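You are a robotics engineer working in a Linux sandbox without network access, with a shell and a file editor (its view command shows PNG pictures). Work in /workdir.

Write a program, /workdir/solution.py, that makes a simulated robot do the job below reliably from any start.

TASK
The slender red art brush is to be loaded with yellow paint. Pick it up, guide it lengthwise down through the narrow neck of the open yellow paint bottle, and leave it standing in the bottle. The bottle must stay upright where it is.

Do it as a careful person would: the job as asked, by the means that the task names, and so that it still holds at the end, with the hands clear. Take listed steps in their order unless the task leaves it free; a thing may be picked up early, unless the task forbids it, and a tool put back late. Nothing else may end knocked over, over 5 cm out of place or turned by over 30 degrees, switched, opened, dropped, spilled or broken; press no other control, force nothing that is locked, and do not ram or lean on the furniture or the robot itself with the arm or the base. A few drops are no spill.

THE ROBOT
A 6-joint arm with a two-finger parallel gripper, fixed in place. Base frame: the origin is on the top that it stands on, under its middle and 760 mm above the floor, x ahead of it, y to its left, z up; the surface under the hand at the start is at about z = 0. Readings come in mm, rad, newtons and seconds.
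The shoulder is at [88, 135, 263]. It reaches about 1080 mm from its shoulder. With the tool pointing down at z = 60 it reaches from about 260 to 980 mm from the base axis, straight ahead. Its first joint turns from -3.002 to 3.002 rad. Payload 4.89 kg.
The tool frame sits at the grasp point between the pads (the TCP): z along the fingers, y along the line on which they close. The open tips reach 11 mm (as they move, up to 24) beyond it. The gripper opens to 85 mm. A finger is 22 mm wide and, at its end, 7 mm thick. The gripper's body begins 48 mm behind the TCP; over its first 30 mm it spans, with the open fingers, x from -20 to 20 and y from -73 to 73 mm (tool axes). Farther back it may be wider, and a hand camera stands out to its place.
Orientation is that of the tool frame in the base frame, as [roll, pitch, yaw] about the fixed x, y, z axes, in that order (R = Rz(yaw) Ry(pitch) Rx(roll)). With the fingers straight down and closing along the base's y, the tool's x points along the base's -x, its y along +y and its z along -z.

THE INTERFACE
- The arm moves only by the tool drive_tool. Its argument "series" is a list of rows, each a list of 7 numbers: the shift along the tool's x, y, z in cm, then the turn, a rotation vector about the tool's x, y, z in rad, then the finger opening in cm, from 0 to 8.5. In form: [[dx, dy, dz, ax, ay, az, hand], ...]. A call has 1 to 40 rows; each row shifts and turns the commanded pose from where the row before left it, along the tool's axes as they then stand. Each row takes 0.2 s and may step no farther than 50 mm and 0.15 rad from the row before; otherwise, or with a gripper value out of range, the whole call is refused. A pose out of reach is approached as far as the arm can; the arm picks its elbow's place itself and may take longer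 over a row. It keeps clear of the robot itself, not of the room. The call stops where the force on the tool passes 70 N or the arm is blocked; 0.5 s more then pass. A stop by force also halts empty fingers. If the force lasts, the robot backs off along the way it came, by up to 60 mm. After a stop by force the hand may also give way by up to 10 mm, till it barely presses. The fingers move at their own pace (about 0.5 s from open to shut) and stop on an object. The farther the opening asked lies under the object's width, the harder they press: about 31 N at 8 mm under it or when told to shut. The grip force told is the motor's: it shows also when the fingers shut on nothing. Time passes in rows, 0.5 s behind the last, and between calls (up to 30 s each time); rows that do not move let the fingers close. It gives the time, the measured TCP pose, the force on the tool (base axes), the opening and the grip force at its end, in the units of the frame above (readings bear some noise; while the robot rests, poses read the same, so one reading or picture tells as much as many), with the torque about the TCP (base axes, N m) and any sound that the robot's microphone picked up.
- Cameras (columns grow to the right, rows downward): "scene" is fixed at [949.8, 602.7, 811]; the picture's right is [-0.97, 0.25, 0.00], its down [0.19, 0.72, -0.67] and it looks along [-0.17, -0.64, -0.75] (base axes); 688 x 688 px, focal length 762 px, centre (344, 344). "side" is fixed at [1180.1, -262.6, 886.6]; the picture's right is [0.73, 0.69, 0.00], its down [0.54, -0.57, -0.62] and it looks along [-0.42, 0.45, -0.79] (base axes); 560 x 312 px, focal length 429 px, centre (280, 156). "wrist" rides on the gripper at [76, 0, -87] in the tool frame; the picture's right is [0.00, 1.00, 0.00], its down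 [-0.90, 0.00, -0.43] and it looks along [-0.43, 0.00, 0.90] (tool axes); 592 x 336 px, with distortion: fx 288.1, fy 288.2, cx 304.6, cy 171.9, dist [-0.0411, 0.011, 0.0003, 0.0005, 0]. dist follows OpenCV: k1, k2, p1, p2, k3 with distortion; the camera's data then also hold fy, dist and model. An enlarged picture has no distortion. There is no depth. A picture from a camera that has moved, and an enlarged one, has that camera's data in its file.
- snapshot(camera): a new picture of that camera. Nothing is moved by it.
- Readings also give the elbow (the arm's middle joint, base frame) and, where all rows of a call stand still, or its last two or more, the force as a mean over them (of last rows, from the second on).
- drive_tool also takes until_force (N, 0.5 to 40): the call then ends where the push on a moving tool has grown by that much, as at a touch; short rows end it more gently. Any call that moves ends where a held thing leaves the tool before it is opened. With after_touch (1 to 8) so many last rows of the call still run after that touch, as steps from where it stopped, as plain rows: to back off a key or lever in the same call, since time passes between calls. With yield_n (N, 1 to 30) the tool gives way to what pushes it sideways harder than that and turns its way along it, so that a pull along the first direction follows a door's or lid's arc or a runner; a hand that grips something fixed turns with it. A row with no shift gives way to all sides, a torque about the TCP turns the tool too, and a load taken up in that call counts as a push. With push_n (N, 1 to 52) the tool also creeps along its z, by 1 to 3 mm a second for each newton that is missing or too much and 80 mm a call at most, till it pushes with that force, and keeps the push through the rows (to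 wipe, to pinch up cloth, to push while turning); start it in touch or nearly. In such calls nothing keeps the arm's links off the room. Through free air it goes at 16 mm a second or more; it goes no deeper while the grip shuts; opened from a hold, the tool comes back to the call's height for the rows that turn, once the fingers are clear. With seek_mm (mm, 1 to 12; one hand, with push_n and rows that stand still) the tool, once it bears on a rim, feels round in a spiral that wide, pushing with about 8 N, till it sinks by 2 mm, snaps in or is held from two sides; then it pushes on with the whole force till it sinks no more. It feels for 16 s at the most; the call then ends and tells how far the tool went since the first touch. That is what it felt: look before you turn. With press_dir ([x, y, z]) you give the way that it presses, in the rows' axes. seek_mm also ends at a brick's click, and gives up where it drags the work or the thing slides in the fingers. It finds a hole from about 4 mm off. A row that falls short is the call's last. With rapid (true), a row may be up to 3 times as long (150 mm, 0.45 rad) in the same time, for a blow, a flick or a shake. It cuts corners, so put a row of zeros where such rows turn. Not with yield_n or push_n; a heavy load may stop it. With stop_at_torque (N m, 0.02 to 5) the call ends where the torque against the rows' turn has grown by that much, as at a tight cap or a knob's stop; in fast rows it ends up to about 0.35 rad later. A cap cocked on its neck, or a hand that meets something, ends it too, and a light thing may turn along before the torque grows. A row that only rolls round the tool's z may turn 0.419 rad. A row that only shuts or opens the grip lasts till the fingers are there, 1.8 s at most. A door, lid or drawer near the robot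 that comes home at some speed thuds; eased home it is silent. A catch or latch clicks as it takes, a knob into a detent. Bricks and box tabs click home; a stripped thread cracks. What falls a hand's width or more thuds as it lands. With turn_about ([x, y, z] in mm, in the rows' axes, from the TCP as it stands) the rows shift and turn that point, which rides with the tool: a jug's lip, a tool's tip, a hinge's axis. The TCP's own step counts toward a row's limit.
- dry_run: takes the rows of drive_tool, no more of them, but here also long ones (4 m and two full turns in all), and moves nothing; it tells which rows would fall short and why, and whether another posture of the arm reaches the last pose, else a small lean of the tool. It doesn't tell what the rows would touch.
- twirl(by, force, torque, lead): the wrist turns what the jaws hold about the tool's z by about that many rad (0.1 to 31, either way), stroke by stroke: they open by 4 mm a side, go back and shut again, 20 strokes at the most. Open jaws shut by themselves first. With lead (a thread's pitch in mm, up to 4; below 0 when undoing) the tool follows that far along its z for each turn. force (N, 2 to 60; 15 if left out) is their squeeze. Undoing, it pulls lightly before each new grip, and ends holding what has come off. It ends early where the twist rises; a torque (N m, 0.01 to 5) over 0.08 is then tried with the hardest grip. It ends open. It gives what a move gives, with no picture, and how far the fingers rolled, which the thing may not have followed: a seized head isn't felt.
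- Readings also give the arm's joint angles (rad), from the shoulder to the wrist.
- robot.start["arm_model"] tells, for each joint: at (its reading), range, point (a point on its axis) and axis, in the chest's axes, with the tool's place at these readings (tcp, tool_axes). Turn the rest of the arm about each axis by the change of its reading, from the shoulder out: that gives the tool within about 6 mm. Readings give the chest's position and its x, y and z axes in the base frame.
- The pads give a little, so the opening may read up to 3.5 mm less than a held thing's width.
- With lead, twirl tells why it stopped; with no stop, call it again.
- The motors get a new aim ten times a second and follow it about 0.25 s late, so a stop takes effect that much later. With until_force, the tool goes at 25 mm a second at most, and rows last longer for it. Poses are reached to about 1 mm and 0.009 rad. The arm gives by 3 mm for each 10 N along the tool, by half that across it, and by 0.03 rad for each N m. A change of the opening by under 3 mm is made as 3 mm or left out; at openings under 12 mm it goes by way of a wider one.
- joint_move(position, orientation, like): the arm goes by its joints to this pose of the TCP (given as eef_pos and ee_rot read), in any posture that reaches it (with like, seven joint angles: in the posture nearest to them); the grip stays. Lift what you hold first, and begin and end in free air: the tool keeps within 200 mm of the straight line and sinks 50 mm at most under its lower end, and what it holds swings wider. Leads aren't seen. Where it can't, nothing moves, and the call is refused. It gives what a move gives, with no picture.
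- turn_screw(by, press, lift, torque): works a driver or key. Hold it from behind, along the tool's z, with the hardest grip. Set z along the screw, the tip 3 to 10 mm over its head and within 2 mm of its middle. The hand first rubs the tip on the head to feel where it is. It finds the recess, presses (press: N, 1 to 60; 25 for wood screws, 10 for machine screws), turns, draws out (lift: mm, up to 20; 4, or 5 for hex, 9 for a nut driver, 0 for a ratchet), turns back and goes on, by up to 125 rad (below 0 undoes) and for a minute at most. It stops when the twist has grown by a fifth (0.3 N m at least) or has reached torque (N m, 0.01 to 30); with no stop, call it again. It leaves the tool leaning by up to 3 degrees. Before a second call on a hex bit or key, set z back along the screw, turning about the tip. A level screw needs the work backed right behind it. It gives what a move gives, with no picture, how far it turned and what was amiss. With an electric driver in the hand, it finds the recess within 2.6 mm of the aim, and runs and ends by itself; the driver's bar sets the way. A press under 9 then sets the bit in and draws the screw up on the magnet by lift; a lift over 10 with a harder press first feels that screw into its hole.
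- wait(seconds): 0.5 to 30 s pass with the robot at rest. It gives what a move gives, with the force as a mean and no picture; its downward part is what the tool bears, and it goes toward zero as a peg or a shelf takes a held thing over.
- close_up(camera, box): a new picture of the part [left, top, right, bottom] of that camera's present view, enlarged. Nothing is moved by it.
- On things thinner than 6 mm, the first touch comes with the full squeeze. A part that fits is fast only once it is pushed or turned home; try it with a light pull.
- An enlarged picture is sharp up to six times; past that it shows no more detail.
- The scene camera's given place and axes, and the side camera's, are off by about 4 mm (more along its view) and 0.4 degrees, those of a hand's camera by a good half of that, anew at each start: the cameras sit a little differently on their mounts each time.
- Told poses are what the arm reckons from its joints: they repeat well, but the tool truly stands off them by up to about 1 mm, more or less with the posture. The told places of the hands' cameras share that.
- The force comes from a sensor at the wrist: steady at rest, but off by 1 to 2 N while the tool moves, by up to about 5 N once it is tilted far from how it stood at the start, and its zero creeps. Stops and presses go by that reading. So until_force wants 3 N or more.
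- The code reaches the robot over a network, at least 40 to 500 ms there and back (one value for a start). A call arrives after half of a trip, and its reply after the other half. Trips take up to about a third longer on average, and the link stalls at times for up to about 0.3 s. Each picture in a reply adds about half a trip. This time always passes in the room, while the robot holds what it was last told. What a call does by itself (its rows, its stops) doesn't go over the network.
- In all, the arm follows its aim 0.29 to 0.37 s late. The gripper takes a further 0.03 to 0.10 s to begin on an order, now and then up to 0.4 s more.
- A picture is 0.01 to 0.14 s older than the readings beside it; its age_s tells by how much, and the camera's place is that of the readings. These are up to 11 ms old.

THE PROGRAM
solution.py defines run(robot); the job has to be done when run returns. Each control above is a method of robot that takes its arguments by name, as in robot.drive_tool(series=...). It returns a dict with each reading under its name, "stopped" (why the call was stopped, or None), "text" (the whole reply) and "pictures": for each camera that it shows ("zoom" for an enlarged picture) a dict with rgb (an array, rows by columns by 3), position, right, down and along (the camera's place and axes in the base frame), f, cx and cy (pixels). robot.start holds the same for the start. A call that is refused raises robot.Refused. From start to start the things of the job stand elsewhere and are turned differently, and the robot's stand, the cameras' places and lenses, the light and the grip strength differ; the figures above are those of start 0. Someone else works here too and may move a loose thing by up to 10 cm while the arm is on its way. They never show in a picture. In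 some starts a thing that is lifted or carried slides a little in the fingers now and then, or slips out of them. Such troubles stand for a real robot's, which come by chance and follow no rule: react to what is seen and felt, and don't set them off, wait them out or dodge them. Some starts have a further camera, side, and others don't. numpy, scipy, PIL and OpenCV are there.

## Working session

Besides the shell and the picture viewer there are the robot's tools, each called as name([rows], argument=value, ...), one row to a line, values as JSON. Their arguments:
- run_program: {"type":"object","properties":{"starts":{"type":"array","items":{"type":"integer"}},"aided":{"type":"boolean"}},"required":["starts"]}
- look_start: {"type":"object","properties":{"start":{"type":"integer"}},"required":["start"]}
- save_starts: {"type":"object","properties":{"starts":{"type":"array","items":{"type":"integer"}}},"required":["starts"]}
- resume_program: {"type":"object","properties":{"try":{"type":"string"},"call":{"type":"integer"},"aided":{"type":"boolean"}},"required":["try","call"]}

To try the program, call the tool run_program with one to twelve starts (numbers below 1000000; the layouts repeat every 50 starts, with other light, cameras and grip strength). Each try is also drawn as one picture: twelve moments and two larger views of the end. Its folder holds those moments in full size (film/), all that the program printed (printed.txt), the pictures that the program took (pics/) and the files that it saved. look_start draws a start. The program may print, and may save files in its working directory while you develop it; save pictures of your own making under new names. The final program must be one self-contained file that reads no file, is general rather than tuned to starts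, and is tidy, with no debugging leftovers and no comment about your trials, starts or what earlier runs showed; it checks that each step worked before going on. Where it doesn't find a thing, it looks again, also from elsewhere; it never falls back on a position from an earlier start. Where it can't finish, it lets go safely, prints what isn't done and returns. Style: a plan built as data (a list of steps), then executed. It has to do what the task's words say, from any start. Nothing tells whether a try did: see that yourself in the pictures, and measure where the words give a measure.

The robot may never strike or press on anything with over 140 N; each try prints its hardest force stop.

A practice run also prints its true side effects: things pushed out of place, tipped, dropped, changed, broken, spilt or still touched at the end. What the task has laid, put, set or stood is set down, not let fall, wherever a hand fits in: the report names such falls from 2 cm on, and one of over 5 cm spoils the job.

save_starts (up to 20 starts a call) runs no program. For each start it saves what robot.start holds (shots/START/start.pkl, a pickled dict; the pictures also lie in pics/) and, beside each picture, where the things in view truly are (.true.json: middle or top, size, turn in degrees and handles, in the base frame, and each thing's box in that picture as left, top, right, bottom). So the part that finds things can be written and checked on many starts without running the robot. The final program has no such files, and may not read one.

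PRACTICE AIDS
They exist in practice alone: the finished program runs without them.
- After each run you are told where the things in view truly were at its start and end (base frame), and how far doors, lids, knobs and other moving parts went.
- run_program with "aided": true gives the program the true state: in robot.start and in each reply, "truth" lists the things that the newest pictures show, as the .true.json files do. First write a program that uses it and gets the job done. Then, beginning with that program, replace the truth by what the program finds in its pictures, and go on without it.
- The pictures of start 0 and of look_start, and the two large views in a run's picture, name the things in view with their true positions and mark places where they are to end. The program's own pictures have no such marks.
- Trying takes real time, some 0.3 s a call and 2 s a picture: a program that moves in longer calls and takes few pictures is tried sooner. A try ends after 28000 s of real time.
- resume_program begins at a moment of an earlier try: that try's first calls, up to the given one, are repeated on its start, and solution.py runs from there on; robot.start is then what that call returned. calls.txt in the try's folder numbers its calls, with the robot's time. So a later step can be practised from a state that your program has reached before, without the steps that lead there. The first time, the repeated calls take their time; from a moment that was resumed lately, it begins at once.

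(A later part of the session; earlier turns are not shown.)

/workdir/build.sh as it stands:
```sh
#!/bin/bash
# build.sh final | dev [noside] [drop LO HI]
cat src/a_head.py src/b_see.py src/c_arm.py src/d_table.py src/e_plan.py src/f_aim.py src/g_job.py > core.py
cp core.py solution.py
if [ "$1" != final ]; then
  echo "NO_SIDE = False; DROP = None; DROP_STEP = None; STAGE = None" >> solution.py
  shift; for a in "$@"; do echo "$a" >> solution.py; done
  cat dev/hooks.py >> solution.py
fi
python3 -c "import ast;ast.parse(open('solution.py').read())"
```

run_program(starts=[23,1,2,5], aided=true)

```text
start 23: the program ran to its end; ended at 193 s after 136 calls; force stops 0; side effects: none; picture: runs/010_start23/film.png
truly, at the start (base frame, mm): art brush middle [916.0, 109.0, 5.0], turned 143.0 degrees; yellow paint bottle middle [651.0, 64.0, 77.0], turned 109.0 degrees; yellow paint bottle cap middle [580.0, 130.0, 9.0], turned 0.0 degrees; layered paint cup middle [672.0, 386.0, 40.0], turned 0.0 degrees; pencil middle [540.0, 0.0, 4.0], turned 0.0 degrees; white paint cup middle [865.0, 233.0, 40.0], turned 0.0 degrees
truly, at the end (base frame, mm): art brush middle [646.0, 67.0, 116.0], turned -35.0 degrees; yellow paint bottle middle [651.0, 64.0, 77.0], turned 109.0 degrees; yellow paint bottle cap middle [580.0, 130.0, 9.0], turned 0.0 degrees; pencil middle [540.0, 0.0, 4.0], turned 0.0 degrees; layered paint cup middle [672.0, 386.0, 40.0], turned 0.0 degrees; white paint cup middle [865.0, 233.0, 40.0], turned 0.0 degrees; paint-stained planner sheet middle [694.0, 417.0, 0.0], its own corners [[531.0, 212.0, 0.0], [840.0, 199.0, 0.0], [857.0, 623.0, 0.0], [549.0, 636.0, 0.0]], 100% lying open
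truly, parts that move: torch gas wheel turns from 0 (shut) to 120 (open) degrees: 0 at the start, 0 to 0 on the way, 0 at the end
STAGE lean None
aim at the mouth: staged
The brush stands in the yellow paint bottle.

start 1: the program ran to its end; ended at 211 s after 136 calls; force stops 0; side effects: none; picture: runs/010_start1/film.png
truly, at the start (base frame, mm): art brush middle [708.0, -39.0, 5.0], turned 135.0 degrees; yellow paint bottle middle [488.0, 117.0, 77.0], turned 139.0 degrees
truly, at the end (base frame, mm): art brush middle [486.0, 112.0, 116.0], turned 102.0 degrees; yellow paint bottle middle [488.0, 117.0, 77.0], turned 139.0 degrees; yellow paint bottle cap middle [580.0, 130.0, 9.0], turned 0.0 degrees; pencil middle [457.0, 0.0, 4.0], turned 0.0 degrees; layered paint cup middle [671.0, 385.0, 40.0], turned 0.0 degrees; white paint cup middle [865.0, 233.0, 40.0], turned 0.0 degrees; torch gas wheel middle [200.0, 266.0, 162.0], turned to 0.0 degrees (shut 0.0, open 120.0); torch igniter button middle [200.0, 239.0, 135.0], slid to -0.0 (shut 0.0, open 6.0); paint-stained planner sheet middle [694.0, 417.0, 0.0], its own corners [[531.0, 210.0, 0.0], [840.0, 199.0, 0.0], [856.0, 623.0, 0.0], [547.0, 635.0, 0.0]], 100% lying open
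truly, parts that move: torch gas wheel turns from 0 (shut) to 120 (open) degrees: 0 at the start, 0 to 0 on the way, 0 at the end; torch igniter button slides from 0 (shut) to 6 (open) mm: -0 at the start, -0 to -0 on the way, -0 at the end; water spray bottle trigger turns from 0 (shut) to 20 (open) degrees: -0 at the start, -0 to -0 on the way, -0 at the end; butane can stem slides from 0 (shut) to 3 (open) mm: -0 at the start, -0 to -0 on the way, -0 at the end
pick up the brush: the brush no longer lies where it was seen
STAGE lean None
aim at the mouth: staged
The brush stands in the yellow paint bottle.

start 2: the program ran to its end; ended at 171 s after 121 calls; force stops 0; side effects: none; picture: runs/010_start2/film.png
truly, at the start (base frame, mm): art brush middle [1012.0, 196.0, 5.0], turned 57.0 degrees; yellow paint bottle middle [870.0, -87.0, 77.0], turned -105.0 degrees
truly, at the end (base frame, mm): art brush middle [869.0, -82.0, 116.0], turned -77.0 degrees; yellow paint bottle middle [870.0, -87.0, 77.0], turned -106.0 degrees; pencil middle [623.0, 0.0, 4.0], turned 0.0 degrees; white paint cup middle [815.0, 233.0, 40.0], turned 0.0 degrees; yellow paint bottle cap middle [530.0, 130.0, 9.0], turned 0.0 degrees
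truly, parts that move: kitchen scale tare button slides from 0 (shut) to 2 (open) mm: -0 at the start, -0 to -0 on the way, -0 at the end
STAGE lean None
aim at the mouth: staged
The brush stands in the yellow paint bottle.

start 5: the program ran to its end; ended at 252 s after 154 calls; force stops 0; side effects: none; picture: runs/010_start5/film.png
truly, at the start (base frame, mm): art brush middle [979.0, 21.0, 5.0], turned -161.0 degrees; yellow paint bottle middle [709.0, 109.0, 77.0], turned -58.0 degrees; pencil middle [573.0, 0.0, 4.0], turned 0.0 degrees
truly, at the end (base frame, mm): art brush middle [707.0, 104.0, 116.0], turned 70.0 degrees; yellow paint bottle middle [709.0, 109.0, 77.0], turned -58.0 degrees; yellow paint bottle cap middle [580.0, 130.0, 9.0], turned 0.0 degrees; pencil middle [573.0, 0.0, 4.0], turned 0.0 degrees; layered paint cup middle [672.0, 386.0, 40.0], turned 0.0 degrees; white paint cup middle [865.0, 233.0, 40.0], turned 0.0 degrees; paint-stained planner sheet middle [694.0, 417.0, 0.0], its own corners [[531.0, 212.0, 0.0], [840.0, 199.0, 0.0], [857.0, 623.0, 0.0], [549.0, 636.0, 0.0]], 100% lying open
truly, parts that move: torch gas wheel turns from 0 (shut) to 120 (open) degrees: 0 at the start, 0 to 0 on the way, 0 at the end; torch igniter button slides from 0 (shut) to 6 (open) mm: -0 at the start, -0 to -0 on the way, -0 at the end
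pick up the brush: the brush no longer lies where it was seen
STAGE lean None
aim at the mouth: staged
The brush stands in the yellow paint bottle.
```

```bash
cd /workdir && for s in 23 1 2 5; do echo == $s; grep -A200 'STAGE' runs/010_start$s/log.txt | grep -E 'STEP|TRI|PLUCK|FOUND|GRIP|: ' | grep -v '^  #' | cut -c1-210; done
```

```text
== 23
aim at the mouth: staged
STEP find the brush
  TRI #71 near [617.7  47.6 177.7] (array([650.8,  60.7, 210.6]), array([-26.5, -12.2, -95.7])) centre err [-3.9 -0.9 -5. ] true yaw -151.0 z [-2.0, 219.0] tilt 78
  FOUND [650.8  60.7 210.6] -155.3 centre err [-3.9 -0.9 -5. ] true yaw -151.0 z [-2.0, 219.0]
STEP survey the table
STEP lay the brush flat
  PLUCK st 22 lean 40 open 44 roll 0 [126.1  18.4]
  TRI #94 near [775.  100.    4.7] (array([807.7, -16.2,  -4.9]), array([-27.3,  96.2,   1.8])) centre err [ 1.  -2.  -7.9] true yaw 107.0 z [-3.0, 12.0] tilt 36
STEP lay the brush ready
STEP pick up the brush
  GRIP st 48 skew 0 flip 0 lean 40 open 24 room,gap [109.9  25.7]
STEP bring it to the bottle
STEP aim at the mouth
STEP lower it through the neck
STEP set it on the bottom
STEP let go
STEP check that it stands
  TRI #136 near [649.5  66.6 179.7] (array([640.6,  67.1, 224.6]), array([  4.8,  -0.3, -99.9])) centre err [-0.1 -0.2 -3.8] true yaw -35.0 z [4.0, 229.0] tilt 92
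== 1
aim at the mouth: staged
STEP find the brush
  TRI #65 near [516.5 116.7 173.2] (array([482.2, 114.8, 208.5]), array([ 36.7,   0.8, -93. ])) centre err [-0.5 -0.4 -1.2] true yaw 2.0 z [-2.0, 213.0] tilt 70
  FOUND [482.2 114.8 208.5] 1.2 centre err [-0.5 -0.4 -1.2] true yaw 2.0 z [-2.0, 213.0]
STEP survey the table
STEP lay the brush flat
  PLUCK st 13 lean 40 open 44 roll 40 [74.9 18.6]
  TRI #88 near [450.  250.    4.7] (array([566.5, 249.3,   3.1]), array([-99.9,  -1.3,   2.9])) centre err [ 2.  -3.2  1.4] true yaw -179.0 z [-3.0, 12.0] tilt 54
  TRI #94 near [450.5 255.2   4.7] None  tilt 54
STEP lay the brush ready
STEP pick up the brush
  GRIP st 48 skew 0 flip 0 lean 40 open 24 room,gap [138.9  25.7]
STEP bring it to the bottle
STEP aim at the mouth
STEP lower it through the neck
STEP set it on the bottom
STEP let go
STEP check that it stands
  TRI #136 near [486.9 116.6 179.7] (array([482.5, 105.9, 229.4]), array([  0.6,   4.1, -99.9])) centre err [-2.8 -1.5  1. ] true yaw 102.0 z [4.0, 229.0] tilt 91
== 2
aim at the mouth: staged
STEP find the brush
  TRI #45 near [844.3 -57.9 178.8] (array([1051.5,  -77. ,    2.2]), array([-98.2,  18.6,   2.8])) centre err [-3.   4.9  0.4] true yaw 170.0 z [-1.0, 11.0] tilt 18
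  FOUND [1047.9  -76.2    4.7] 169.3 centre err [-6.6  5.6 -0.3] true yaw 170.0 z [-1.0, 11.0]
STEP survey the table
STEP lay the brush ready
  GRIP st 83 skew -14 flip 0 lean -8 open 26 room,gap [49.9 10.4]
  TRI #79 near [875.   50.    4.7] (array([779. ,  -8.3,   2.8]), array([86.1, 50.8,  3.2])) centre err [ 0.9 -0.2  1.4] true yaw 31.0 z [-1.0, 11.0] tilt 18
STEP pick up the brush
  GRIP st 48 skew 0 flip 0 lean 40 open 24 room,gap [115.1  25.7]
STEP bring it to the bottle
STEP aim at the mouth
STEP lower it through the neck
STEP set it on the bottom
STEP let go
STEP check that it stands
  TRI #121 near [868.1 -86.3 179.7] (array([864.6, -72.2, 228. ]), array([  2.5,  -4.7, -99.9])) centre err [-1.6  4.5 -0.3] true yaw -77.0 z [4.0, 229.0] tilt 92
== 5
aim at the mouth: staged
STEP find the brush
  TRI #90 near [675.2 101.6 176.6] (array([711.8, 108. , 220.1]), array([-29.8,  -4.9, -95.3])) centre err [ 0.3 -0.4  4.9] true yaw -172.0 z [-2.0, 217.0] tilt 78
  FOUND [711.8 108.  220.1] -170.7 centre err [ 0.3 -0.4  4.9] true yaw -172.0 z [-2.0, 217.0]
STEP survey the table
STEP lay the brush flat
  PLUCK st 31 lean 40 open 44 roll 0 [138.   18.6]
  TRI #113 near [875.   50.    4.7] (array([779.9,  -6.4,   3.8]), array([86.3, 50.5,  1.9])) centre err [-2.  -2.5  0.9] true yaw 30.0 z [-2.0, 12.0] tilt 36
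STEP lay the brush ready
STEP pick up the brush
  GRIP st 48 skew 0 flip 0 lean 40 open 24 room,gap [115.1  25.7]
STEP bring it to the bottle
STEP aim at the mouth
STEP lower it through the neck
STEP set it on the bottom
STEP let go
STEP check that it stands
  TRI #154 near [708.  108.4 179.7] (array([705.7,  98.3, 226.6]), array([  3.2,   5.2, -99.8])) centre err [ 2.3  0.2 -1.6] true yaw 70.0 z [4.0, 229.0] tilt 94
```

View /workdir/runs/010_start23/film.png

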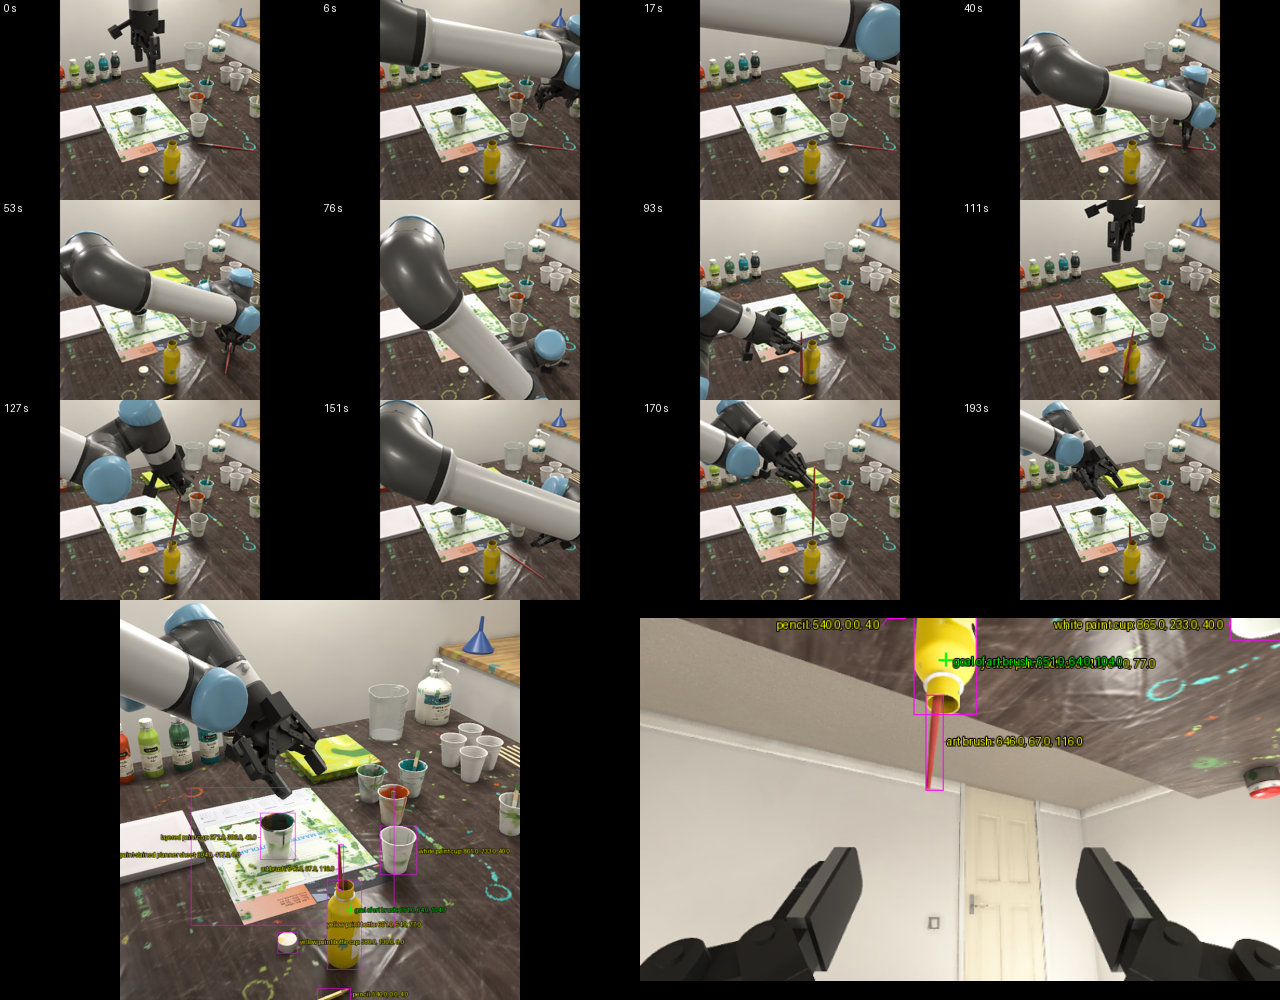

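```bash
cd /workdir && ./build.sh dev "STAGE=('cup','across','in')" "NO_SIDE=True" && python3 -c "import solution"
```

```text
(no output)
```

run_program(starts=[4,11,15,18,20,24,25,26,27,28,29,30], aided=true)

```text
start 4: the program ran to its end; ended at 627 s after 404 calls; force stops 0; side effects: none; picture: runs/011_start4/film.png
truly, at the start (base frame, mm): art brush middle [1029.0, -44.0, 5.0], turned 101.0 degrees; yellow paint bottle middle [783.0, -83.0, 77.0], turned 73.0 degrees; pencil middle [666.0, 0.0, 4.0], turned 0.0 degrees; yellow paint bottle cap middle [580.0, 130.0, 9.0], turned 0.0 degrees
truly, at the end (base frame, mm): art brush middle [787.0, -86.0, 116.0], turned 163.0 degrees; yellow paint bottle middle [783.0, -83.0, 77.0], turned 73.0 degrees; pencil middle [666.0, 0.0, 4.0], turned 0.0 degrees; yellow paint bottle cap middle [580.0, 130.0, 9.0], turned 0.0 degrees; white paint cup middle [865.0, 233.0, 40.0], turned 0.0 degrees
truly, parts that move: kitchen scale tare button slides from 0 (shut) to 2 (open) mm: -0 at the start, -0 to -0 on the way, -0 at the end; dial turns from 0 (shut) to 355 (open) degrees: 0 at the start, 0 to 0 on the way, 0 at the end
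lay the brush ready: the brush no longer lies where it was seen
lay the brush ready: the fingers did not get the brush between them
lay the brush ready: the fingers did not get the brush between them
lay the brush ready: the fingers did not get the brush between them
lay the brush ready: the brush cannot be reached where it lies
lay the brush ready: the brush cannot be reached where it lies
lay the brush ready: the brush cannot be reached where it lies
lay the brush ready: the brush cannot be reached where it lies
lay the brush ready: the brush cannot be reached where it lies
lay the brush ready: the brush cannot be reached where it lies
lay the brush ready: the fingers did not get the brush between them
lay the brush ready: the brush has slipped out of the fingers
lay the brush ready: the brush has slipped out of the fingers
STAGE lean None
aim at the mouth: staged
The brush stands in the yellow paint bottle.

start 11: the program ran to its end; ended at 195 s after 98 calls; force stops 0; side effects: none; picture: runs/011_start11/film.png
truly, at the start (base frame, mm): art brush middle [627.0, -63.0, 5.0], turned -165.0 degrees; yellow paint bottle middle [689.0, 59.0, 77.0], turned 34.0 degrees; yellow paint bottle cap middle [530.0, 130.0, 9.0], turned 0.0 degrees; torch gas wheel middle [150.0, 266.0, 162.0], turned to 0.0 degrees (shut 0.0, open 120.0); torch igniter button middle [150.0, 239.0, 135.0], slid to -0.0 (shut 0.0, open 6.0); layered paint cup middle [622.0, 386.0, 40.0], turned 0.0 degrees
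truly, at the end (base frame, mm): art brush middle [692.0, 55.0, 116.0], turned 112.0 degrees; yellow paint bottle middle [689.0, 59.0, 77.0], turned 34.0 degrees; pencil middle [606.0, 0.0, 4.0], turned 0.0 degrees; yellow paint bottle cap middle [530.0, 130.0, 9.0], turned 0.0 degrees; white paint cup middle [815.0, 233.0, 40.0], turned 0.0 degrees
truly, parts that move: torch gas wheel turns from 0 (shut) to 120 (open) degrees: 0 at the start, 0 to 0 on the way, 0 at the end; torch igniter button slides from 0 (shut) to 6 (open) mm: -0 at the start, -0 to -0 on the way, -0 at the end
STAGE lean None
aim at the mouth: staged
The brush stands in the yellow paint bottle.

start 15: the program ran to its end; ended at 145 s after 89 calls; force stops 0; side effects: none; picture: runs/011_start15/film.png
truly, at the start (base frame, mm): art brush middle [1028.0, -84.0, 5.0], turned -148.0 degrees; yellow paint bottle middle [655.0, 118.0, 77.0], turned -108.0 degrees; torch gas wheel middle [200.0, 266.0, 162.0], turned to 0.0 degrees (shut 0.0, open 120.0); torch igniter button middle [200.0, 239.0, 135.0], slid to -0.0 (shut 0.0, open 6.0); gas torch middle [200.0, 292.0, 78.0], turned 0.0 degrees; water spray bottle middle [100.0, 420.0, 112.0], turned 20.0 degrees; blank canvas middle [423.0, 528.0, 9.0], turned -1.0 degrees; butane refill can middle [100.0, 210.0, 85.0], turned 12.0 degrees
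truly, at the end (base frame, mm): art brush middle [651.0, 117.0, 116.0], turned -5.0 degrees; yellow paint bottle middle [655.0, 117.0, 77.0], turned -108.0 degrees; white paint cup middle [865.0, 233.0, 40.0], turned 0.0 degrees; yellow paint bottle cap middle [580.0, 130.0, 9.0], turned 0.0 degrees; layered paint cup middle [672.0, 386.0, 40.0], turned 0.0 degrees; pencil middle [671.0, 0.0, 4.0], turned 0.0 degrees; paint-stained planner sheet middle [694.0, 417.0, 0.0], its own corners [[531.0, 212.0, 0.0], [840.0, 199.0, 0.0], [857.0, 623.0, 0.0], [549.0, 636.0, 0.0]], 100% lying open; orange-tipped stir stick middle [948.0, 377.0, 54.0], turned -125.0 degrees; orange paint cup middle [955.0, 387.0, 40.0], turned 0.0 degrees
truly, parts that move: torch gas wheel turns from 0 (shut) to 120 (open) degrees: 0 at the start, 0 to 0 on the way, 0 at the end; torch igniter button slides from 0 (shut) to 6 (open) mm: -0 at the start, -0 to -0 on the way, -0 at the end
STAGE in None
aim at the mouth: staged
The brush stands in the yellow paint bottle.

start 18: the program ran to its end; ended at 199 s after 127 calls; force stops 0; side effects: none; picture: runs/011_start18/film.png
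truly, at the start (base frame, mm): art brush middle [1057.0, 35.0, 5.0], turned 78.0 degrees; yellow paint bottle middle [720.0, 77.0, 77.0], turned 73.0 degrees
truly, at the end (base frame, mm): art brush middle [716.0, 74.0, 116.0], turned 18.0 degrees; yellow paint bottle middle [720.0, 77.0, 77.0], turned 73.0 degrees; yellow paint bottle cap middle [580.0, 130.0, 9.0], turned 0.0 degrees; pencil middle [578.0, 0.0, 4.0], turned 0.0 degrees; white paint cup middle [866.0, 233.0, 40.0], turned 0.0 degrees; layered paint cup middle [665.0, 391.0, 40.0], turned -2.0 degrees; paint-stained planner sheet middle [690.0, 421.0, 0.0], its own corners [[521.0, 220.0, 0.0], [830.0, 199.0, 0.0], [858.0, 623.0, 0.0], [550.0, 644.0, 0.0]], 100% lying open
truly, parts that move: dial turns from 0 (shut) to 355 (open) degrees: 0 at the start, 0 to 0 on the way, 0 at the end; kitchen scale tare button slides from 0 (shut) to 2 (open) mm: -0 at the start, -0 to -0 on the way, -0 at the end; torch igniter button slides from 0 (shut) to 6 (open) mm: -0 at the start, -0 to -0 on the way, -0 at the end
STAGE cup [879.1 245.7   0. ]
aim at the mouth: staged
The brush stands in the yellow paint bottle.

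start 20: the program ran to its end; ended at 256 s after 148 calls; force stops 0; side effects: none; picture: runs/011_start20/film.png
truly, at the start (base frame, mm): art brush middle [737.0, -33.0, 5.0], turned 88.0 degrees; yellow paint bottle middle [903.0, 68.0, 77.0], turned -170.0 degrees
truly, at the end (base frame, mm): art brush middle [898.0, 70.0, 116.0], turned -17.0 degrees; yellow paint bottle middle [903.0, 68.0, 77.0], turned -170.0 degrees; white paint cup middle [865.0, 234.0, 40.0], turned 2.0 degrees; yellow paint bottle cap middle [580.0, 130.0, 9.0], turned 0.0 degrees; pencil middle [535.0, 0.0, 4.0], turned 0.0 degrees; orange-tipped stir stick middle [948.0, 377.0, 54.0], turned -125.0 degrees; layered paint cup middle [672.0, 386.0, 40.0], turned 0.0 degrees; orange paint cup middle [955.0, 387.0, 40.0], turned 0.0 degrees
pick up the brush: the brush no longer lies where it was seen
STAGE cup [867.2 229.3   0. ]
aim at the mouth: staged
lay the brush ready: the brush no longer lies where it was seen
The brush stands in the yellow paint bottle.

start 24: the program ran to its end; ended at 241 s after 152 calls; force stops 0; side effects: none; picture: runs/011_start24/film.png
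truly, at the start (base frame, mm): art brush middle [1048.0, -92.0, 5.0], turned 164.0 degrees; yellow paint bottle middle [1017.0, 131.0, 77.0], turned -140.0 degrees; torch gas wheel middle [150.0, 266.0, 162.0], turned to 0.0 degrees (shut 0.0, open 120.0); torch igniter button middle [150.0, 239.0, 135.0], slid to -0.0 (shut 0.0, open 6.0)
truly, at the end (base frame, mm): art brush middle [1020.0, 134.0, 116.0], turned -124.0 degrees; yellow paint bottle middle [1017.0, 131.0, 77.0], turned -140.0 degrees; white paint cup middle [815.0, 233.0, 40.0], turned 0.0 degrees; white-tipped stir stick middle [1134.0, 244.0, 54.0], turned 45.0 degrees; nearly empty white cup middle [1125.0, 235.0, 40.0], turned 0.0 degrees; orange-tipped stir stick middle [898.0, 377.0, 54.0], turned -125.0 degrees; orange paint cup middle [905.0, 387.0, 40.0], turned 0.0 degrees
truly, parts that move: torch gas wheel turns from 0 (shut) to 120 (open) degrees: 0 at the start, 0 to 0 on the way, 0 at the end; torch igniter button slides from 0 (shut) to 6 (open) mm: -0 at the start, -0 to -0 on the way, -0 at the end; kitchen scale tare button slides from 0 (shut) to 2 (open) mm: -0 at the start, -0 to -0 on the way, -0 at the end; dial turns from 0 (shut) to 355 (open) degrees: 0 at the start, 0 to 0 on the way, 0 at the end
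lay the brush ready: the brush no longer lies where it was seen
STAGE cup [829.3 229.3   0. ]
aim at the mouth: staged
The brush stands in the yellow paint bottle.

start 25: the program ran to its end; ended at 197 s after 134 calls; force stops 0; side effects: none; picture: runs/011_start25/film.png
truly, at the start (base frame, mm): art brush middle [864.0, 76.0, 5.0], turned 158.0 degrees; yellow paint bottle middle [689.0, 149.0, 77.0], turned -31.0 degrees; yellow paint bottle cap middle [530.0, 130.0, 9.0], turned 0.0 degrees; torch gas wheel middle [150.0, 266.0, 162.0], turned to 0.0 degrees (shut 0.0, open 120.0); torch igniter button middle [150.0, 239.0, 135.0], slid to -0.0 (shut 0.0, open 6.0); layered paint cup middle [622.0, 386.0, 40.0], turned 0.0 degrees; pencil middle [503.0, 0.0, 4.0], turned 0.0 degrees; gas torch middle [150.0, 292.0, 78.0], turned 0.0 degrees
truly, at the end (base frame, mm): art brush middle [693.0, 146.0, 116.0], turned 124.0 degrees; yellow paint bottle middle [689.0, 149.0, 77.0], turned -31.0 degrees; layered paint cup middle [622.0, 386.0, 40.0], turned 0.0 degrees; white paint cup middle [815.0, 233.0, 40.0], turned 0.0 degrees; yellow paint bottle cap middle [530.0, 130.0, 9.0], turned 0.0 degrees; paint-stained planner sheet middle [644.0, 417.0, 0.0], its own corners [[481.0, 212.0, 0.0], [790.0, 199.0, 0.0], [807.0, 623.0, 0.0], [499.0, 636.0, 0.0]], 100% lying open; orange-tipped stir stick middle [898.0, 377.0, 54.0], turned -125.0 degrees; pencil middle [503.0, 0.0, 4.0], turned 0.0 degrees; orange paint cup middle [905.0, 387.0, 40.0], turned 0.0 degrees
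truly, parts that move: torch gas wheel turns from 0 (shut) to 120 (open) degrees: 0 at the start, 0 to 0 on the way, 0 at the end; torch igniter button slides from 0 (shut) to 6 (open) mm: -0 at the start, -0 to -0 on the way, -0 at the end
lay the brush ready: the brush no longer lies where it was seen
pick up the brush: the brush has slipped out of the fingers
STAGE in None
aim at the mouth: staged
The brush stands in the yellow paint bottle.

start 26: the program ran to its end; ended at 223 s after 129 calls; force stops 0; side effects: none; picture: runs/011_start26/film.png
truly, at the start (base frame, mm): art brush middle [987.0, 31.0, 5.0], turned 173.0 degrees; yellow paint bottle middle [731.0, 139.0, 77.0], turned 60.0 degrees; torch gas wheel middle [200.0, 266.0, 162.0], turned to 0.0 degrees (shut 0.0, open 120.0); torch igniter button middle [200.0, 239.0, 135.0], slid to -0.0 (shut 0.0, open 6.0); gas torch middle [200.0, 292.0, 78.0], turned 0.0 degrees; butane refill can middle [100.0, 210.0, 85.0], turned 12.0 degrees; yellow paint bottle cap middle [580.0, 130.0, 9.0], turned 0.0 degrees; water spray bottle middle [100.0, 420.0, 112.0], turned 20.0 degrees
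truly, at the end (base frame, mm): art brush middle [732.0, 144.0, 116.0], turned -85.0 degrees; yellow paint bottle middle [731.0, 139.0, 77.0], turned 60.0 degrees; yellow paint bottle cap middle [580.0, 130.0, 9.0], turned 0.0 degrees; layered paint cup middle [671.0, 385.0, 40.0], turned 0.0 degrees; white paint cup middle [865.0, 233.0, 40.0], turned 0.0 degrees; pencil middle [564.0, 0.0, 4.0], turned 0.0 degrees; paint-stained planner sheet middle [694.0, 417.0, 0.0], its own corners [[531.0, 212.0, 0.0], [840.0, 199.0, 0.0], [857.0, 623.0, 0.0], [549.0, 636.0, 0.0]], 100% lying open; orange-tipped stir stick middle [948.0, 377.0, 54.0], turned -125.0 degrees
truly, parts that move: torch gas wheel turns from 0 (shut) to 120 (open) degrees: 0 at the start, 0 to 0 on the way, 0 at the end; torch igniter button slides from 0 (shut) to 6 (open) mm: -0 at the start, -0 to -0 on the way, -0 at the end
STAGE across [873.3 232.4   0. ]
aim at the mouth: staged
The brush stands in the yellow paint bottle.

start 27: the program ran to its end; ended at 97 s after 65 calls; force stops 0; side effects: none; picture: runs/011_start27/film.png
truly, at the start (base frame, mm): art brush middle [1069.0, 50.0, 5.0], turned -12.0 degrees; yellow paint bottle middle [1059.0, 178.0, 77.0], turned 95.0 degrees; torch gas wheel middle [200.0, 266.0, 162.0], turned to 0.0 degrees (shut 0.0, open 120.0); torch igniter button middle [200.0, 239.0, 135.0], slid to -0.0 (shut 0.0, open 6.0); gas torch middle [200.0, 292.0, 78.0], turned 0.0 degrees; water spray bottle trigger middle [71.0, 410.0, 180.0], turned to -0.0 degrees (shut 0.0, open 20.0)
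truly, at the end (base frame, mm): art brush middle [1061.0, 174.0, 116.0], turned 115.0 degrees; yellow paint bottle middle [1059.0, 178.0, 77.0], turned 95.0 degrees; white paint cup middle [865.0, 233.0, 40.0], turned 0.0 degrees; white-tipped stir stick middle [1184.0, 244.0, 54.0], turned 45.0 degrees; nearly empty white cup middle [1175.0, 235.0, 40.0], turned 0.0 degrees; orange-tipped stir stick middle [948.0, 377.0, 54.0], turned -125.0 degrees; orange paint cup middle [955.0, 387.0, 40.0], turned 0.0 degrees; teal paint cup middle [1072.0, 478.0, 40.0], turned 0.0 degrees; teal-tipped stir stick middle [1082.0, 486.0, 54.0], turned 38.0 degrees; drained green cup middle [965.0, 501.0, 40.0], turned 0.0 degrees
truly, parts that move: torch gas wheel turns from 0 (shut) to 120 (open) degrees: 0 at the start, 0 to 0 on the way, 0 at the end; torch igniter button slides from 0 (shut) to 6 (open) mm: -0 at the start, -0 to -0 on the way, -0 at the end; water spray bottle trigger turns from 0 (shut) to 20 (open) degrees: -0 at the start, -0 to -0 on the way, -0 at the end
STAGE in None
aim at the mouth: staged
The brush stands in the yellow paint bottle.

start 28: the program ran to its end; ended at 3062 s after 1778 calls; force stops 0; side effects: none; picture: runs/011_start28/film.png
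truly, at the start (base frame, mm): art brush middle [917.0, 18.0, 5.0], turned -23.0 degrees; yellow paint bottle middle [733.0, 92.0, 77.0], turned 72.0 degrees; torch gas wheel middle [200.0, 266.0, 162.0], turned to 0.0 degrees (shut 0.0, open 120.0); blank canvas middle [423.0, 528.0, 9.0], turned -1.0 degrees; gas torch middle [200.0, 292.0, 78.0], turned 0.0 degrees
truly, at the end (base frame, mm): art brush middle [739.0, 290.0, 4.0], turned 45.0 degrees; yellow paint bottle middle [733.0, 92.0, 77.0], turned 72.0 degrees; white paint cup middle [864.0, 233.0, 40.0], turned 0.0 degrees; layered paint cup middle [671.0, 385.0, 40.0], turned 0.0 degrees; paint-stained planner sheet middle [694.0, 417.0, 0.0], its own corners [[531.0, 211.0, 0.0], [840.0, 199.0, 0.0], [857.0, 623.0, 0.0], [549.0, 636.0, 0.0]], 100% lying open; orange-tipped stir stick middle [948.0, 377.0, 54.0], turned -125.0 degrees; yellow paint bottle cap middle [580.0, 130.0, 9.0], turned 0.0 degrees; orange paint cup middle [955.0, 387.0, 40.0], turned 0.0 degrees; drained green cup middle [965.0, 501.0, 40.0], turned 0.0 degrees; pencil middle [609.0, 0.0, 4.0], turned 0.0 degrees; teal paint cup middle [1072.0, 478.0, 40.0], turned 0.0 degrees; teal-tipped stir stick middle [1082.0, 486.0, 54.0], turned 38.0 degrees
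truly, parts that move: torch gas wheel turns from 0 (shut) to 120 (open) degrees: 0 at the start, 0 to 0 on the way, 0 at the end; torch igniter button slides from 0 (shut) to 6 (open) mm: -0 at the start, -0 to -0 on the way, -0 at the end; water spray bottle trigger turns from 0 (shut) to 20 (open) degrees: -0 at the start, -0 to -0 on the way, -0 at the end; butane can stem slides from 0 (shut) to 3 (open) mm: -0 at the start, -0 to -0 on the way, -0 at the end
lay the brush ready: the brush no longer lies where it was seen
STAGE cup [872.1 236.2   0. ]
aim at the mouth: staged
lay the brush flat: no camera sees the red brush
find the brush: no camera sees the red brush
find the brush: no camera sees the red brush
find the brush: no camera sees the red brush
find the brush: no camera sees the red brush
find the brush: no camera sees the red brush
find the brush: no camera sees the red brush
find the brush: no camera sees the red brush
find the brush: no camera sees the red brush
find the brush: no camera sees the red brush
find the brush: no camera sees the red brush
find the brush: no camera sees the red brush
find the brush: no camera sees the red brush
find the brush: no camera sees the red brush
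find the brush: no camera sees the red brush
find the brush: no camera sees the red brush
find the brush: no camera sees the red brush
find the brush: no camera sees the red brush
find the brush: no camera sees the red brush
Not done: the brush has not been seen standing in the bottle; stopped at: find the brush

start 29: the program ran to its end; ended at 144 s after 100 calls; force stops 0; side effects: none; picture: runs/011_start29/film.png
truly, at the start (base frame, mm): art brush middle [796.0, 21.0, 5.0], turned 57.0 degrees; yellow paint bottle middle [593.0, -94.0, 77.0], turned 13.0 degrees; torch gas wheel middle [200.0, 266.0, 162.0], turned to 0.0 degrees (shut 0.0, open 120.0); layered paint cup middle [672.0, 386.0, 40.0], turned 0.0 degrees; torch igniter button middle [200.0, 239.0, 135.0], slid to -0.0 (shut 0.0, open 6.0); blank canvas middle [423.0, 528.0, 9.0], turned -1.0 degrees; gas torch middle [200.0, 292.0, 78.0], turned 0.0 degrees; paint-stained planner sheet middle [694.0, 417.0, 0.0], its own corners [[531.0, 212.0, 0.0], [840.0, 199.0, 0.0], [857.0, 623.0, 0.0], [549.0, 636.0, 0.0]], 100% lying open; yellow paint bottle cap middle [580.0, 130.0, 9.0], turned 0.0 degrees
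truly, at the end (base frame, mm): art brush middle [591.0, -99.0, 116.0], turned 52.0 degrees; yellow paint bottle middle [593.0, -94.0, 77.0], turned 13.0 degrees; pencil middle [500.0, -36.0, 4.0], turned 0.0 degrees; yellow paint bottle cap middle [580.0, 130.0, 9.0], turned 0.0 degrees
truly, parts that move: torch gas wheel turns from 0 (shut) to 120 (open) degrees: 0 at the start, 0 to 0 on the way, 0 at the end; torch igniter button slides from 0 (shut) to 6 (open) mm: -0 at the start, -0 to -0 on the way, -0 at the end
STAGE lean None
aim at the mouth: staged
The brush stands in the yellow paint bottle.

start 30: the program ran to its end; ended at 200 s after 129 calls; force stops 0; side effects: none; picture: runs/011_start30/film.png
truly, at the start (base frame, mm): art brush middle [922.0, 100.0, 5.0], turned -151.0 degrees; yellow paint bottle middle [771.0, -8.0, 77.0], turned 18.0 degrees; torch gas wheel middle [200.0, 266.0, 162.0], turned to 0.0 degrees (shut 0.0, open 120.0); torch igniter button middle [200.0, 239.0, 135.0], slid to -0.0 (shut 0.0, open 6.0); yellow paint bottle cap middle [580.0, 130.0, 9.0], turned 0.0 degrees
truly, at the end (base frame, mm): art brush middle [775.0, -10.0, 116.0], turned 136.0 degrees; yellow paint bottle middle [771.0, -8.0, 77.0], turned 18.0 degrees; yellow paint bottle cap middle [580.0, 130.0, 9.0], turned 0.0 degrees; white paint cup middle [865.0, 233.0, 40.0], turned 0.0 degrees; pencil middle [563.0, 0.0, 4.0], turned 0.0 degrees; layered paint cup middle [680.0, 369.0, 40.0], turned 1.0 degrees; paint-stained planner sheet middle [700.0, 403.0, 5.0], its own corners [[540.0, 195.0, 0.0], [832.0, 191.0, 48.0], [863.0, 609.0, 0.0], [554.0, 619.0, 0.0]], 99% lying open
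truly, parts that move: torch gas wheel turns from 0 (shut) to 120 (open) degrees: 0 at the start, 0 to 0 on the way, 0 at the end; torch igniter button slides from 0 (shut) to 6 (open) mm: -0 at the start, -0 to -0 on the way, -0 at the end
STAGE across [882.1 236.3   0. ]
aim at the mouth: staged
The brush stands in the yellow paint bottle.
```

```bash
cd /workdir && cut -c1-190 runs/011_start4/log.txt | head -230 | grep -v "drive.*w 85" | head -150
```

```text
STEP find the bottle
STEP find the brush
  TRI #7 near [1032.1  -45.8    4.7] None  tilt 0
  FOUND [1048.4 -155.4    4.7] 100.7 centre err [-1.5 -0.9 -0.3] true yaw 101.0 z [0.0, 10.0]
STEP survey the table
STEP lay the brush ready
  GRIP st 139 skew 14 flip 180 lean 32 open 26 room,gap [ 7.6 28.1]
  #21 drive t=36 26 [1021.9, -16.0, 138.0] w 25.9 F [2.7, -3.5, 0.0]  
  LOOK #23 [1050.6 -154.     4.7] 100.6 centre err [ 0.9  0.6 -0.3] true yaw 101.0 z [0.0, 10.0]
  #24 drive t=38 5 [1023.3, -14.1, 71.1] w 25.9 F [2.4, -3.3, 0.3]  
  LOOK #25 [1050.6 -154.     4.7] 100.6 centre err [-59.1 -12.4   0.7] true yaw 90.0 z [-4.0, 12.0]
lay the brush ready: the brush no longer lies where it was seen
  #26 drive t=40 4 [1023.3, -14.1, 130.0] w 25.9 F [2.3, -3.2, -0.1]  
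STEP find the brush
  #27 drive t=42 6 [987.1, 4.9, 229.3] w 84.8 F [0.6, -1.1, 0.6]  
  #29 drive t=43 2 [967.0, -29.4, 229.0] w 84.8 F [0.6, -1.1, 0.8]  
  TRI #30 near [1029.9  -43.4    4.7] (array([1083.4, -143.8,    4.7]), array([ 3. , 99.9,  3. ])) centre err [-3.2 -0.4  4.1] true yaw 90.0 z [-3.0, 11.0] tilt 90
  FOUND [1083.4 -143.3    4.7] 87.9 centre err [-2.4  0.1  0.7] true yaw 90.0 z [-3.0, 11.0]
STEP survey the table
  #31 drive t=48 7 [784.8, -20.6, 403.7] w 84.8 F [0.8, -1.6, 0.0]  
  #33 drive t=49 2 [747.0, -31.3, 403.9] w 84.8 F [1.2, -1.3, 0.1]  
  #36 drive t=52 6 [972.5, -3.6, 394.1] w 84.8 F [2.2, -2.7, 1.1]  
  #38 drive t=53 2 [944.3, -31.9, 394.3] w 84.8 F [2.5, -2.8, 0.9]  
  #40 drive t=58 15 [864.7, -134.2, 405.1] w 84.8 F [-0.4, 0.9, 0.9]  
  #42 drive t=60 2 [836.3, -106.4, 405.5] w 84.8 F [-0.5, 0.4, 1.5]  
STEP lay the brush ready
  GRIP st 69 skew -49 flip 0 lean 48 open 48 room,gap [ 5.6 11.3]
  #44 drive t=69 32 [1076.7, -79.1, 134.5] w 48.0 F [0.3, 0.4, 4.3]  
  LOOK #46 [1083.4 -146.3    4.7] 88.2 centre err [-3.1 -2.8  0.7] true yaw 90.0 z [-3.0, 11.0]
  #47 drive t=71 5 [1078.0, -84.1, 69.5] w 48.0 F [-0.1, 0.6, 4.4]  
  LOOK #48 [1083.6 -145.3    4.7] 88.2 centre err [-2.8 -1.8  0.7] true yaw 90.0 z [-3.0, 11.0]
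  #49 drive t=74 9 [1078.3, -83.1, 28.0] w 48.0 F [-0.1, 0.4, 4.8]  
  LOOK #50 [1083.9 -144.3    4.7] 88.2 centre err [-2.5 -0.8  0.7] true yaw 90.0 z [-3.0, 11.0]
  #51 drive t=76 7 [1077.2, -82.3, 22.5] w 48.0 F [0.3, 0.7, 4.5] stopped in row 7: the force on the tool changed by as much a 
  #52 drive t=77 1 [1077.2, -82.3, 22.5] w 48.0 F [0.2, 0.6, 4.2]  
  #53 drive t=78 2 [1078.1, -83.0, 29.3] w 0.0 F [-0.7, 0.2, 15.2]  
  #54 drive t=80 2 [1077.9, -83.0, 29.2] w 48.0 F [-0.2, 0.9, 4.0]  
lay the brush ready: the fingers did not get the brush between them
  #55 drive t=82 7 [1078.7, -82.0, 123.5] w 48.0 F [-0.7, 0.7, 3.8]  
STEP find the brush
  TRI #59 near [1087.5  -31.8    4.7] (array([1078.8, -141.4,   -6.7]), array([14.4, 98.9,  2.1])) centre err [ 0.  -0.1 -7.3] true yaw 82.0 z [-7.0, 13.0] tilt 177
  FOUND [1076.  -143.1    4.7] 81.4 centre err [-2.3 -1.9  1.7] true yaw 82.0 z [-7.0, 13.0]
STEP survey the table
STEP lay the brush ready
  GRIP st 41 skew -42 flip 0 lean 48 open 42 room,gap [ 3.3 17.7]
  #73 drive t=109 17 [1074.3, -109.2, 134.8] w 41.6 F [-0.5, 0.8, 4.5]  
  LOOK #75 [1077.  -143.3    4.7] 81.7 centre err [-1.7 -1.9  1.7] true yaw 82.0 z [-7.0, 13.0]
  #76 drive t=111 5 [1074.6, -108.9, 69.2] w 41.6 F [-0.3, 0.9, 4.3]  
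  LOOK #77 [1077.1 -142.3    4.7] 81.6 centre err [-1.6 -1.   1.7] true yaw 82.0 z [-7.0, 13.0]
  #78 drive t=114 9 [1075.5, -108.3, 28.2] w 41.6 F [-0.5, 0.9, 4.1]  
  LOOK #79 [1077.6 -141.3    4.7] 81.6 centre err [-1.  -0.   1.7] true yaw 82.0 z [-7.0, 13.0]
  #80 drive t=116 7 [1075.4, -108.2, 23.1] w 41.6 F [-0.7, 0.8, 5.5] stopped in row 7: the force on the tool changed by as much a 
  #81 drive t=118 1 [1074.8, -107.9, 23.5] w 41.6 F [-0.1, 0.0, 4.8]  
  #82 drive t=119 2 [1076.0, -109.5, 28.4] w 0.0 F [-0.2, -1.2, 11.7]  
  #83 drive t=121 2 [1075.9, -109.4, 28.0] w 41.9 F [0.1, 0.5, 4.3]  
lay the brush ready: the fingers did not get the brush between them
  #84 drive t=123 7 [1076.0, -108.5, 125.6] w 41.9 F [-0.3, 0.9, 4.6]  
STEP find the brush
  TRI #89 near [1094.   -30.     4.7] None  tilt 54
  FOUND [1075.2 -139.5    4.7] 68.8 centre err [-3.1  1.4 -0.3] true yaw 70.0 z [-3.0, 12.0]
STEP survey the table
STEP lay the brush ready
  GRIP st 13 skew -35 flip 0 lean 48 open 37 room,gap [10.1 17.7]
  #103 drive t=161 31 [1069.6, -132.7, 133.9] w 37.1 F [0.1, 0.1, 4.7]  
  LOOK #105 [1075.3 -142.8    4.7] 69.1 centre err [-3.5 -1.7 -0.3] true yaw 70.0 z [-3.0, 12.0]
  #106 drive t=163 5 [1071.3, -136.6, 69.4] w 37.1 F [0.4, -0.4, 4.9]  
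  LOOK #107 [1076.4 -141.     4.7] 69.1 centre err [-2.4  0.1 -0.3] true yaw 70.0 z [-3.0, 12.0]
  #108 drive t=166 9 [1072.3, -135.1, 28.5] w 37.1 F [0.2, 0.1, 4.4]  
  LOOK #109 [1077.  -140.2    4.7] 69.1 centre err [-1.9  0.9 -0.3] true yaw 70.0 z [-3.0, 12.0]
  #110 drive t=168 8 [1072.5, -134.4, 23.7] w 37.1 F [0.6, 0.1, 5.5] stopped in row 8: the force on the tool changed by as much a 
  #111 drive t=169 1 [1072.5, -134.4, 23.7] w 37.1 F [-0.2, 0.5, 5.2]  
  #112 drive t=170 2 [1073.2, -135.0, 27.1] w 0.0 F [0.1, -0.4, 10.2]  
  #113 drive t=172 2 [1073.0, -135.2, 27.0] w 36.8 F [0.0, 0.1, 4.6]  
lay the brush ready: the fingers did not get the brush between them
  #114 drive t=174 7 [1072.5, -135.2, 126.8] w 36.8 F [0.0, 0.0, 4.4]  
STEP find the brush
  TRI #118 near [1117.1  -35.1    4.7] (array([1069.3, -138.7,    1.5]), array([42.5, 90.5,  1.9])) centre err [-2.9 -2.9 -1.4] true yaw 64.0 z [-3.0, 12.0] tilt 54
  FOUND [1069.5 -137.4    4.7] 64.7 centre err [-2.4 -1.7 -0.3] true yaw 64.0 z [-3.0, 12.0]
STEP survey the table
STEP lay the brush ready
lay the brush ready: the brush cannot be reached where it lies
STEP find the brush
  TRI #136 near [1117.6  -35.7    4.7] None  tilt 54
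  FOUND [1069.4 -134.9    4.7] 64.6 centre err [-2.4  0.7 -0.3] true yaw 64.0 z [-3.0, 12.0]
STEP survey the table
STEP lay the brush ready
lay the brush ready: the brush cannot be reached where it lies
STEP find the brush
  TRI #154 near [1117.6  -33.3    4.7] (array([1069.4, -138.7,    1.1]), array([42.5, 90.5,  2.1])) centre err [-2.8 -2.9 -1.6] true yaw 64.0 z [-3.0, 12.0] tilt 54
  FOUND [1069.4 -137.6    4.7] 64.7 centre err [-2.5 -1.9 -0.3] true yaw 64.0 z [-3.0, 12.0]
STEP survey the table
STEP lay the brush ready
lay the brush ready: the brush cannot be reached where it lies
STEP find the brush
  TRI #172 near [1117.5  -35.9    4.7] None  tilt 54
  FOUND [1069.8 -134.8    4.7] 64.6 centre err [-1.9  0.8 -0.3] true yaw 64.0 z [-3.0, 12.0]
STEP survey the table
STEP lay the brush ready
lay the brush ready: the brush cannot be reached where it lies
STEP find the brush
  TRI #189 near [1118.1  -33.2    4.7] (array([1069.7, -138. ,    1.6]), array([42.8, 90.4,  0.4])) centre err [-2.2 -2.3 -3. ] true yaw 64.0 z [-3.0, 12.0] tilt 54
  FOUND [1069.3 -137.7    4.7] 64.6 centre err [-2.5 -2.1 -0.3] true yaw 64.0 z [-3.0, 12.0]
STEP survey the table
STEP lay the brush ready
lay the brush ready: the brush cannot be reached where it lies
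STEP find the brush
  TRI #206 near [1117.5  -36.1    4.7] None  tilt 54
  FOUND [1069.4 -134.9    4.7] 64.6 centre err [-2.3  0.8 -0.3] true yaw 64.0 z [-3.0, 12.0]
STEP survey the table
STEP lay the brush ready
lay the brush ready: the brush cannot be reached where it lies
STEP find the brush
  TRI #223 near [1117.7  -33.2    4.7] (array([1069.1, -138.7,    3.4]), array([42.7, 90.4,  0.8])) centre err [-2.8 -3.  -0.8] true yaw 64.0 z [-3.0, 12.0] tilt 54
  FOUND [1069.3 -137.9    4.7] 64.6 centre err [-2.5 -2.3 -0.3] true yaw 64.0 z [-3.0, 12.0]
STEP survey the table
STEP lay the brush ready
  GRIP st 97 skew -56 flip 0 lean 40 open 56 room,gap [4.8 0.2]
  #237 drive t=372 20 [1104.8, -51.9, 136.8] w 56.3 F [0.7, -0.4, 3.5]  
  LOOK #238 [1069.9 -137.1    4.7] 65.0 centre err [-2.5 -1.2 -0.3] true yaw 64.0 z [-3.0, 12.0]
  #239 drive t=374 5 [1103.8, -50.3, 70.3] w 56.3 F [0.8, -0.9, 3.8]  
  LOOK #240 [1070.1 -136.1    4.7] 64.8 centre err [-2.  -0.3 -0.3] true yaw 64.0 z [-3.0, 12.0]
  #241 drive t=377 9 [1104.4, -48.9, 29.7] w 56.3 F [0.6, -1.1, 3.9]  
  LOOK #242 [1069.8 -136.     4.7] 64.5 centre err [-1.7 -0.5 -0.3] true yaw 64.0 z [-3.0, 12.0]
  #243 drive t=379 8 [1104.1, -49.8, 22.7] w 56.3 F [0.4, -0.9, 3.7]  
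  #244 drive t=380 1 [1104.2, -49.8, 24.7] w 56.3 F [0.7, -1.1, 3.6]  
  #245 drive t=382 2 [1105.2, -49.9, 32.1] w 0.0 F [0.9, -0.7, 14.0]  
  #246 drive t=384 2 [1105.1, -49.7, 31.5] w 56.0 F [0.5, -1.4, 3.4]  
lay the brush ready: the fingers did not get the brush between them
  #247 drive t=386 7 [1104.8, -49.6, 124.1] w 56.0 F [0.8, -1.1, 3.4]  
STEP find the brush
  #248 drive t=388 5 [985.3, -14.0, 253.4] w 84.8 F [0.0, -1.3, 2.7]  
  #250 drive t=390 2 [984.9, -54.9, 252.9] w 84.8 F [0.2, -0.5, 3.1]  
  TRI #251 near [1118.3  -34.5    4.7] (array([1043.3, -118.1,   -2.5]), array([71.1, 70.3,  2. ])) centre err [-3.7 -0.  -4.2] true yaw 46.0 z [-3.0, 11.0] tilt 90
  FOUND [1042.2 -117.2    4.7] 44.4 centre err [-4.5  0.5  0.7] true yaw 46.0 z [-3.0, 11.0]
STEP survey the table
  #252 drive t=394 10 [656.6, -61.9, 379.8] w 84.8 F [0.6, -1.2, 2.8]  
  #254 drive t=396 2 [657.3, -101.8, 380.5] w 84.8 F [0.4, -0.9, 2.7]  
  #257 drive t=399 6 [865.9, -143.2, 393.2] w 84.8 F [-0.1, -0.2, 2.9]  
  #259 drive t=400 2 [876.1, -182.9, 393.8] w 84.8 F [-0.3, -0.3, 3.3]  
  #261 drive t=403 5 [848.5, -129.8, 396.8] w 84.8 F [-0.6, 0.6, 3.3]  
  #263 drive t=404 2 [876.2, -158.0, 395.5] w 84.8 F [-1.3, 0.9, 2.9]  
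STEP lay the brush ready
  GRIP st 41 skew -7 flip 0 lean 40 open 23 room,gap [10.9 13.3]
  #265 drive t=408 9 [1065.1, -93.3, 135.5] w 22.7 F [-0.7, 0.3, 3.9]  
  LOOK #267 [1042.7 -119.2    4.7] 44.6 centre err [-4.1 -1.2  0.7] true yaw 46.0 z [-3.0, 11.0]
  #268 drive t=411 5 [1067.2, -95.2, 71.1] w 22.7 F [-0.8, 0.6, 3.8]  
```

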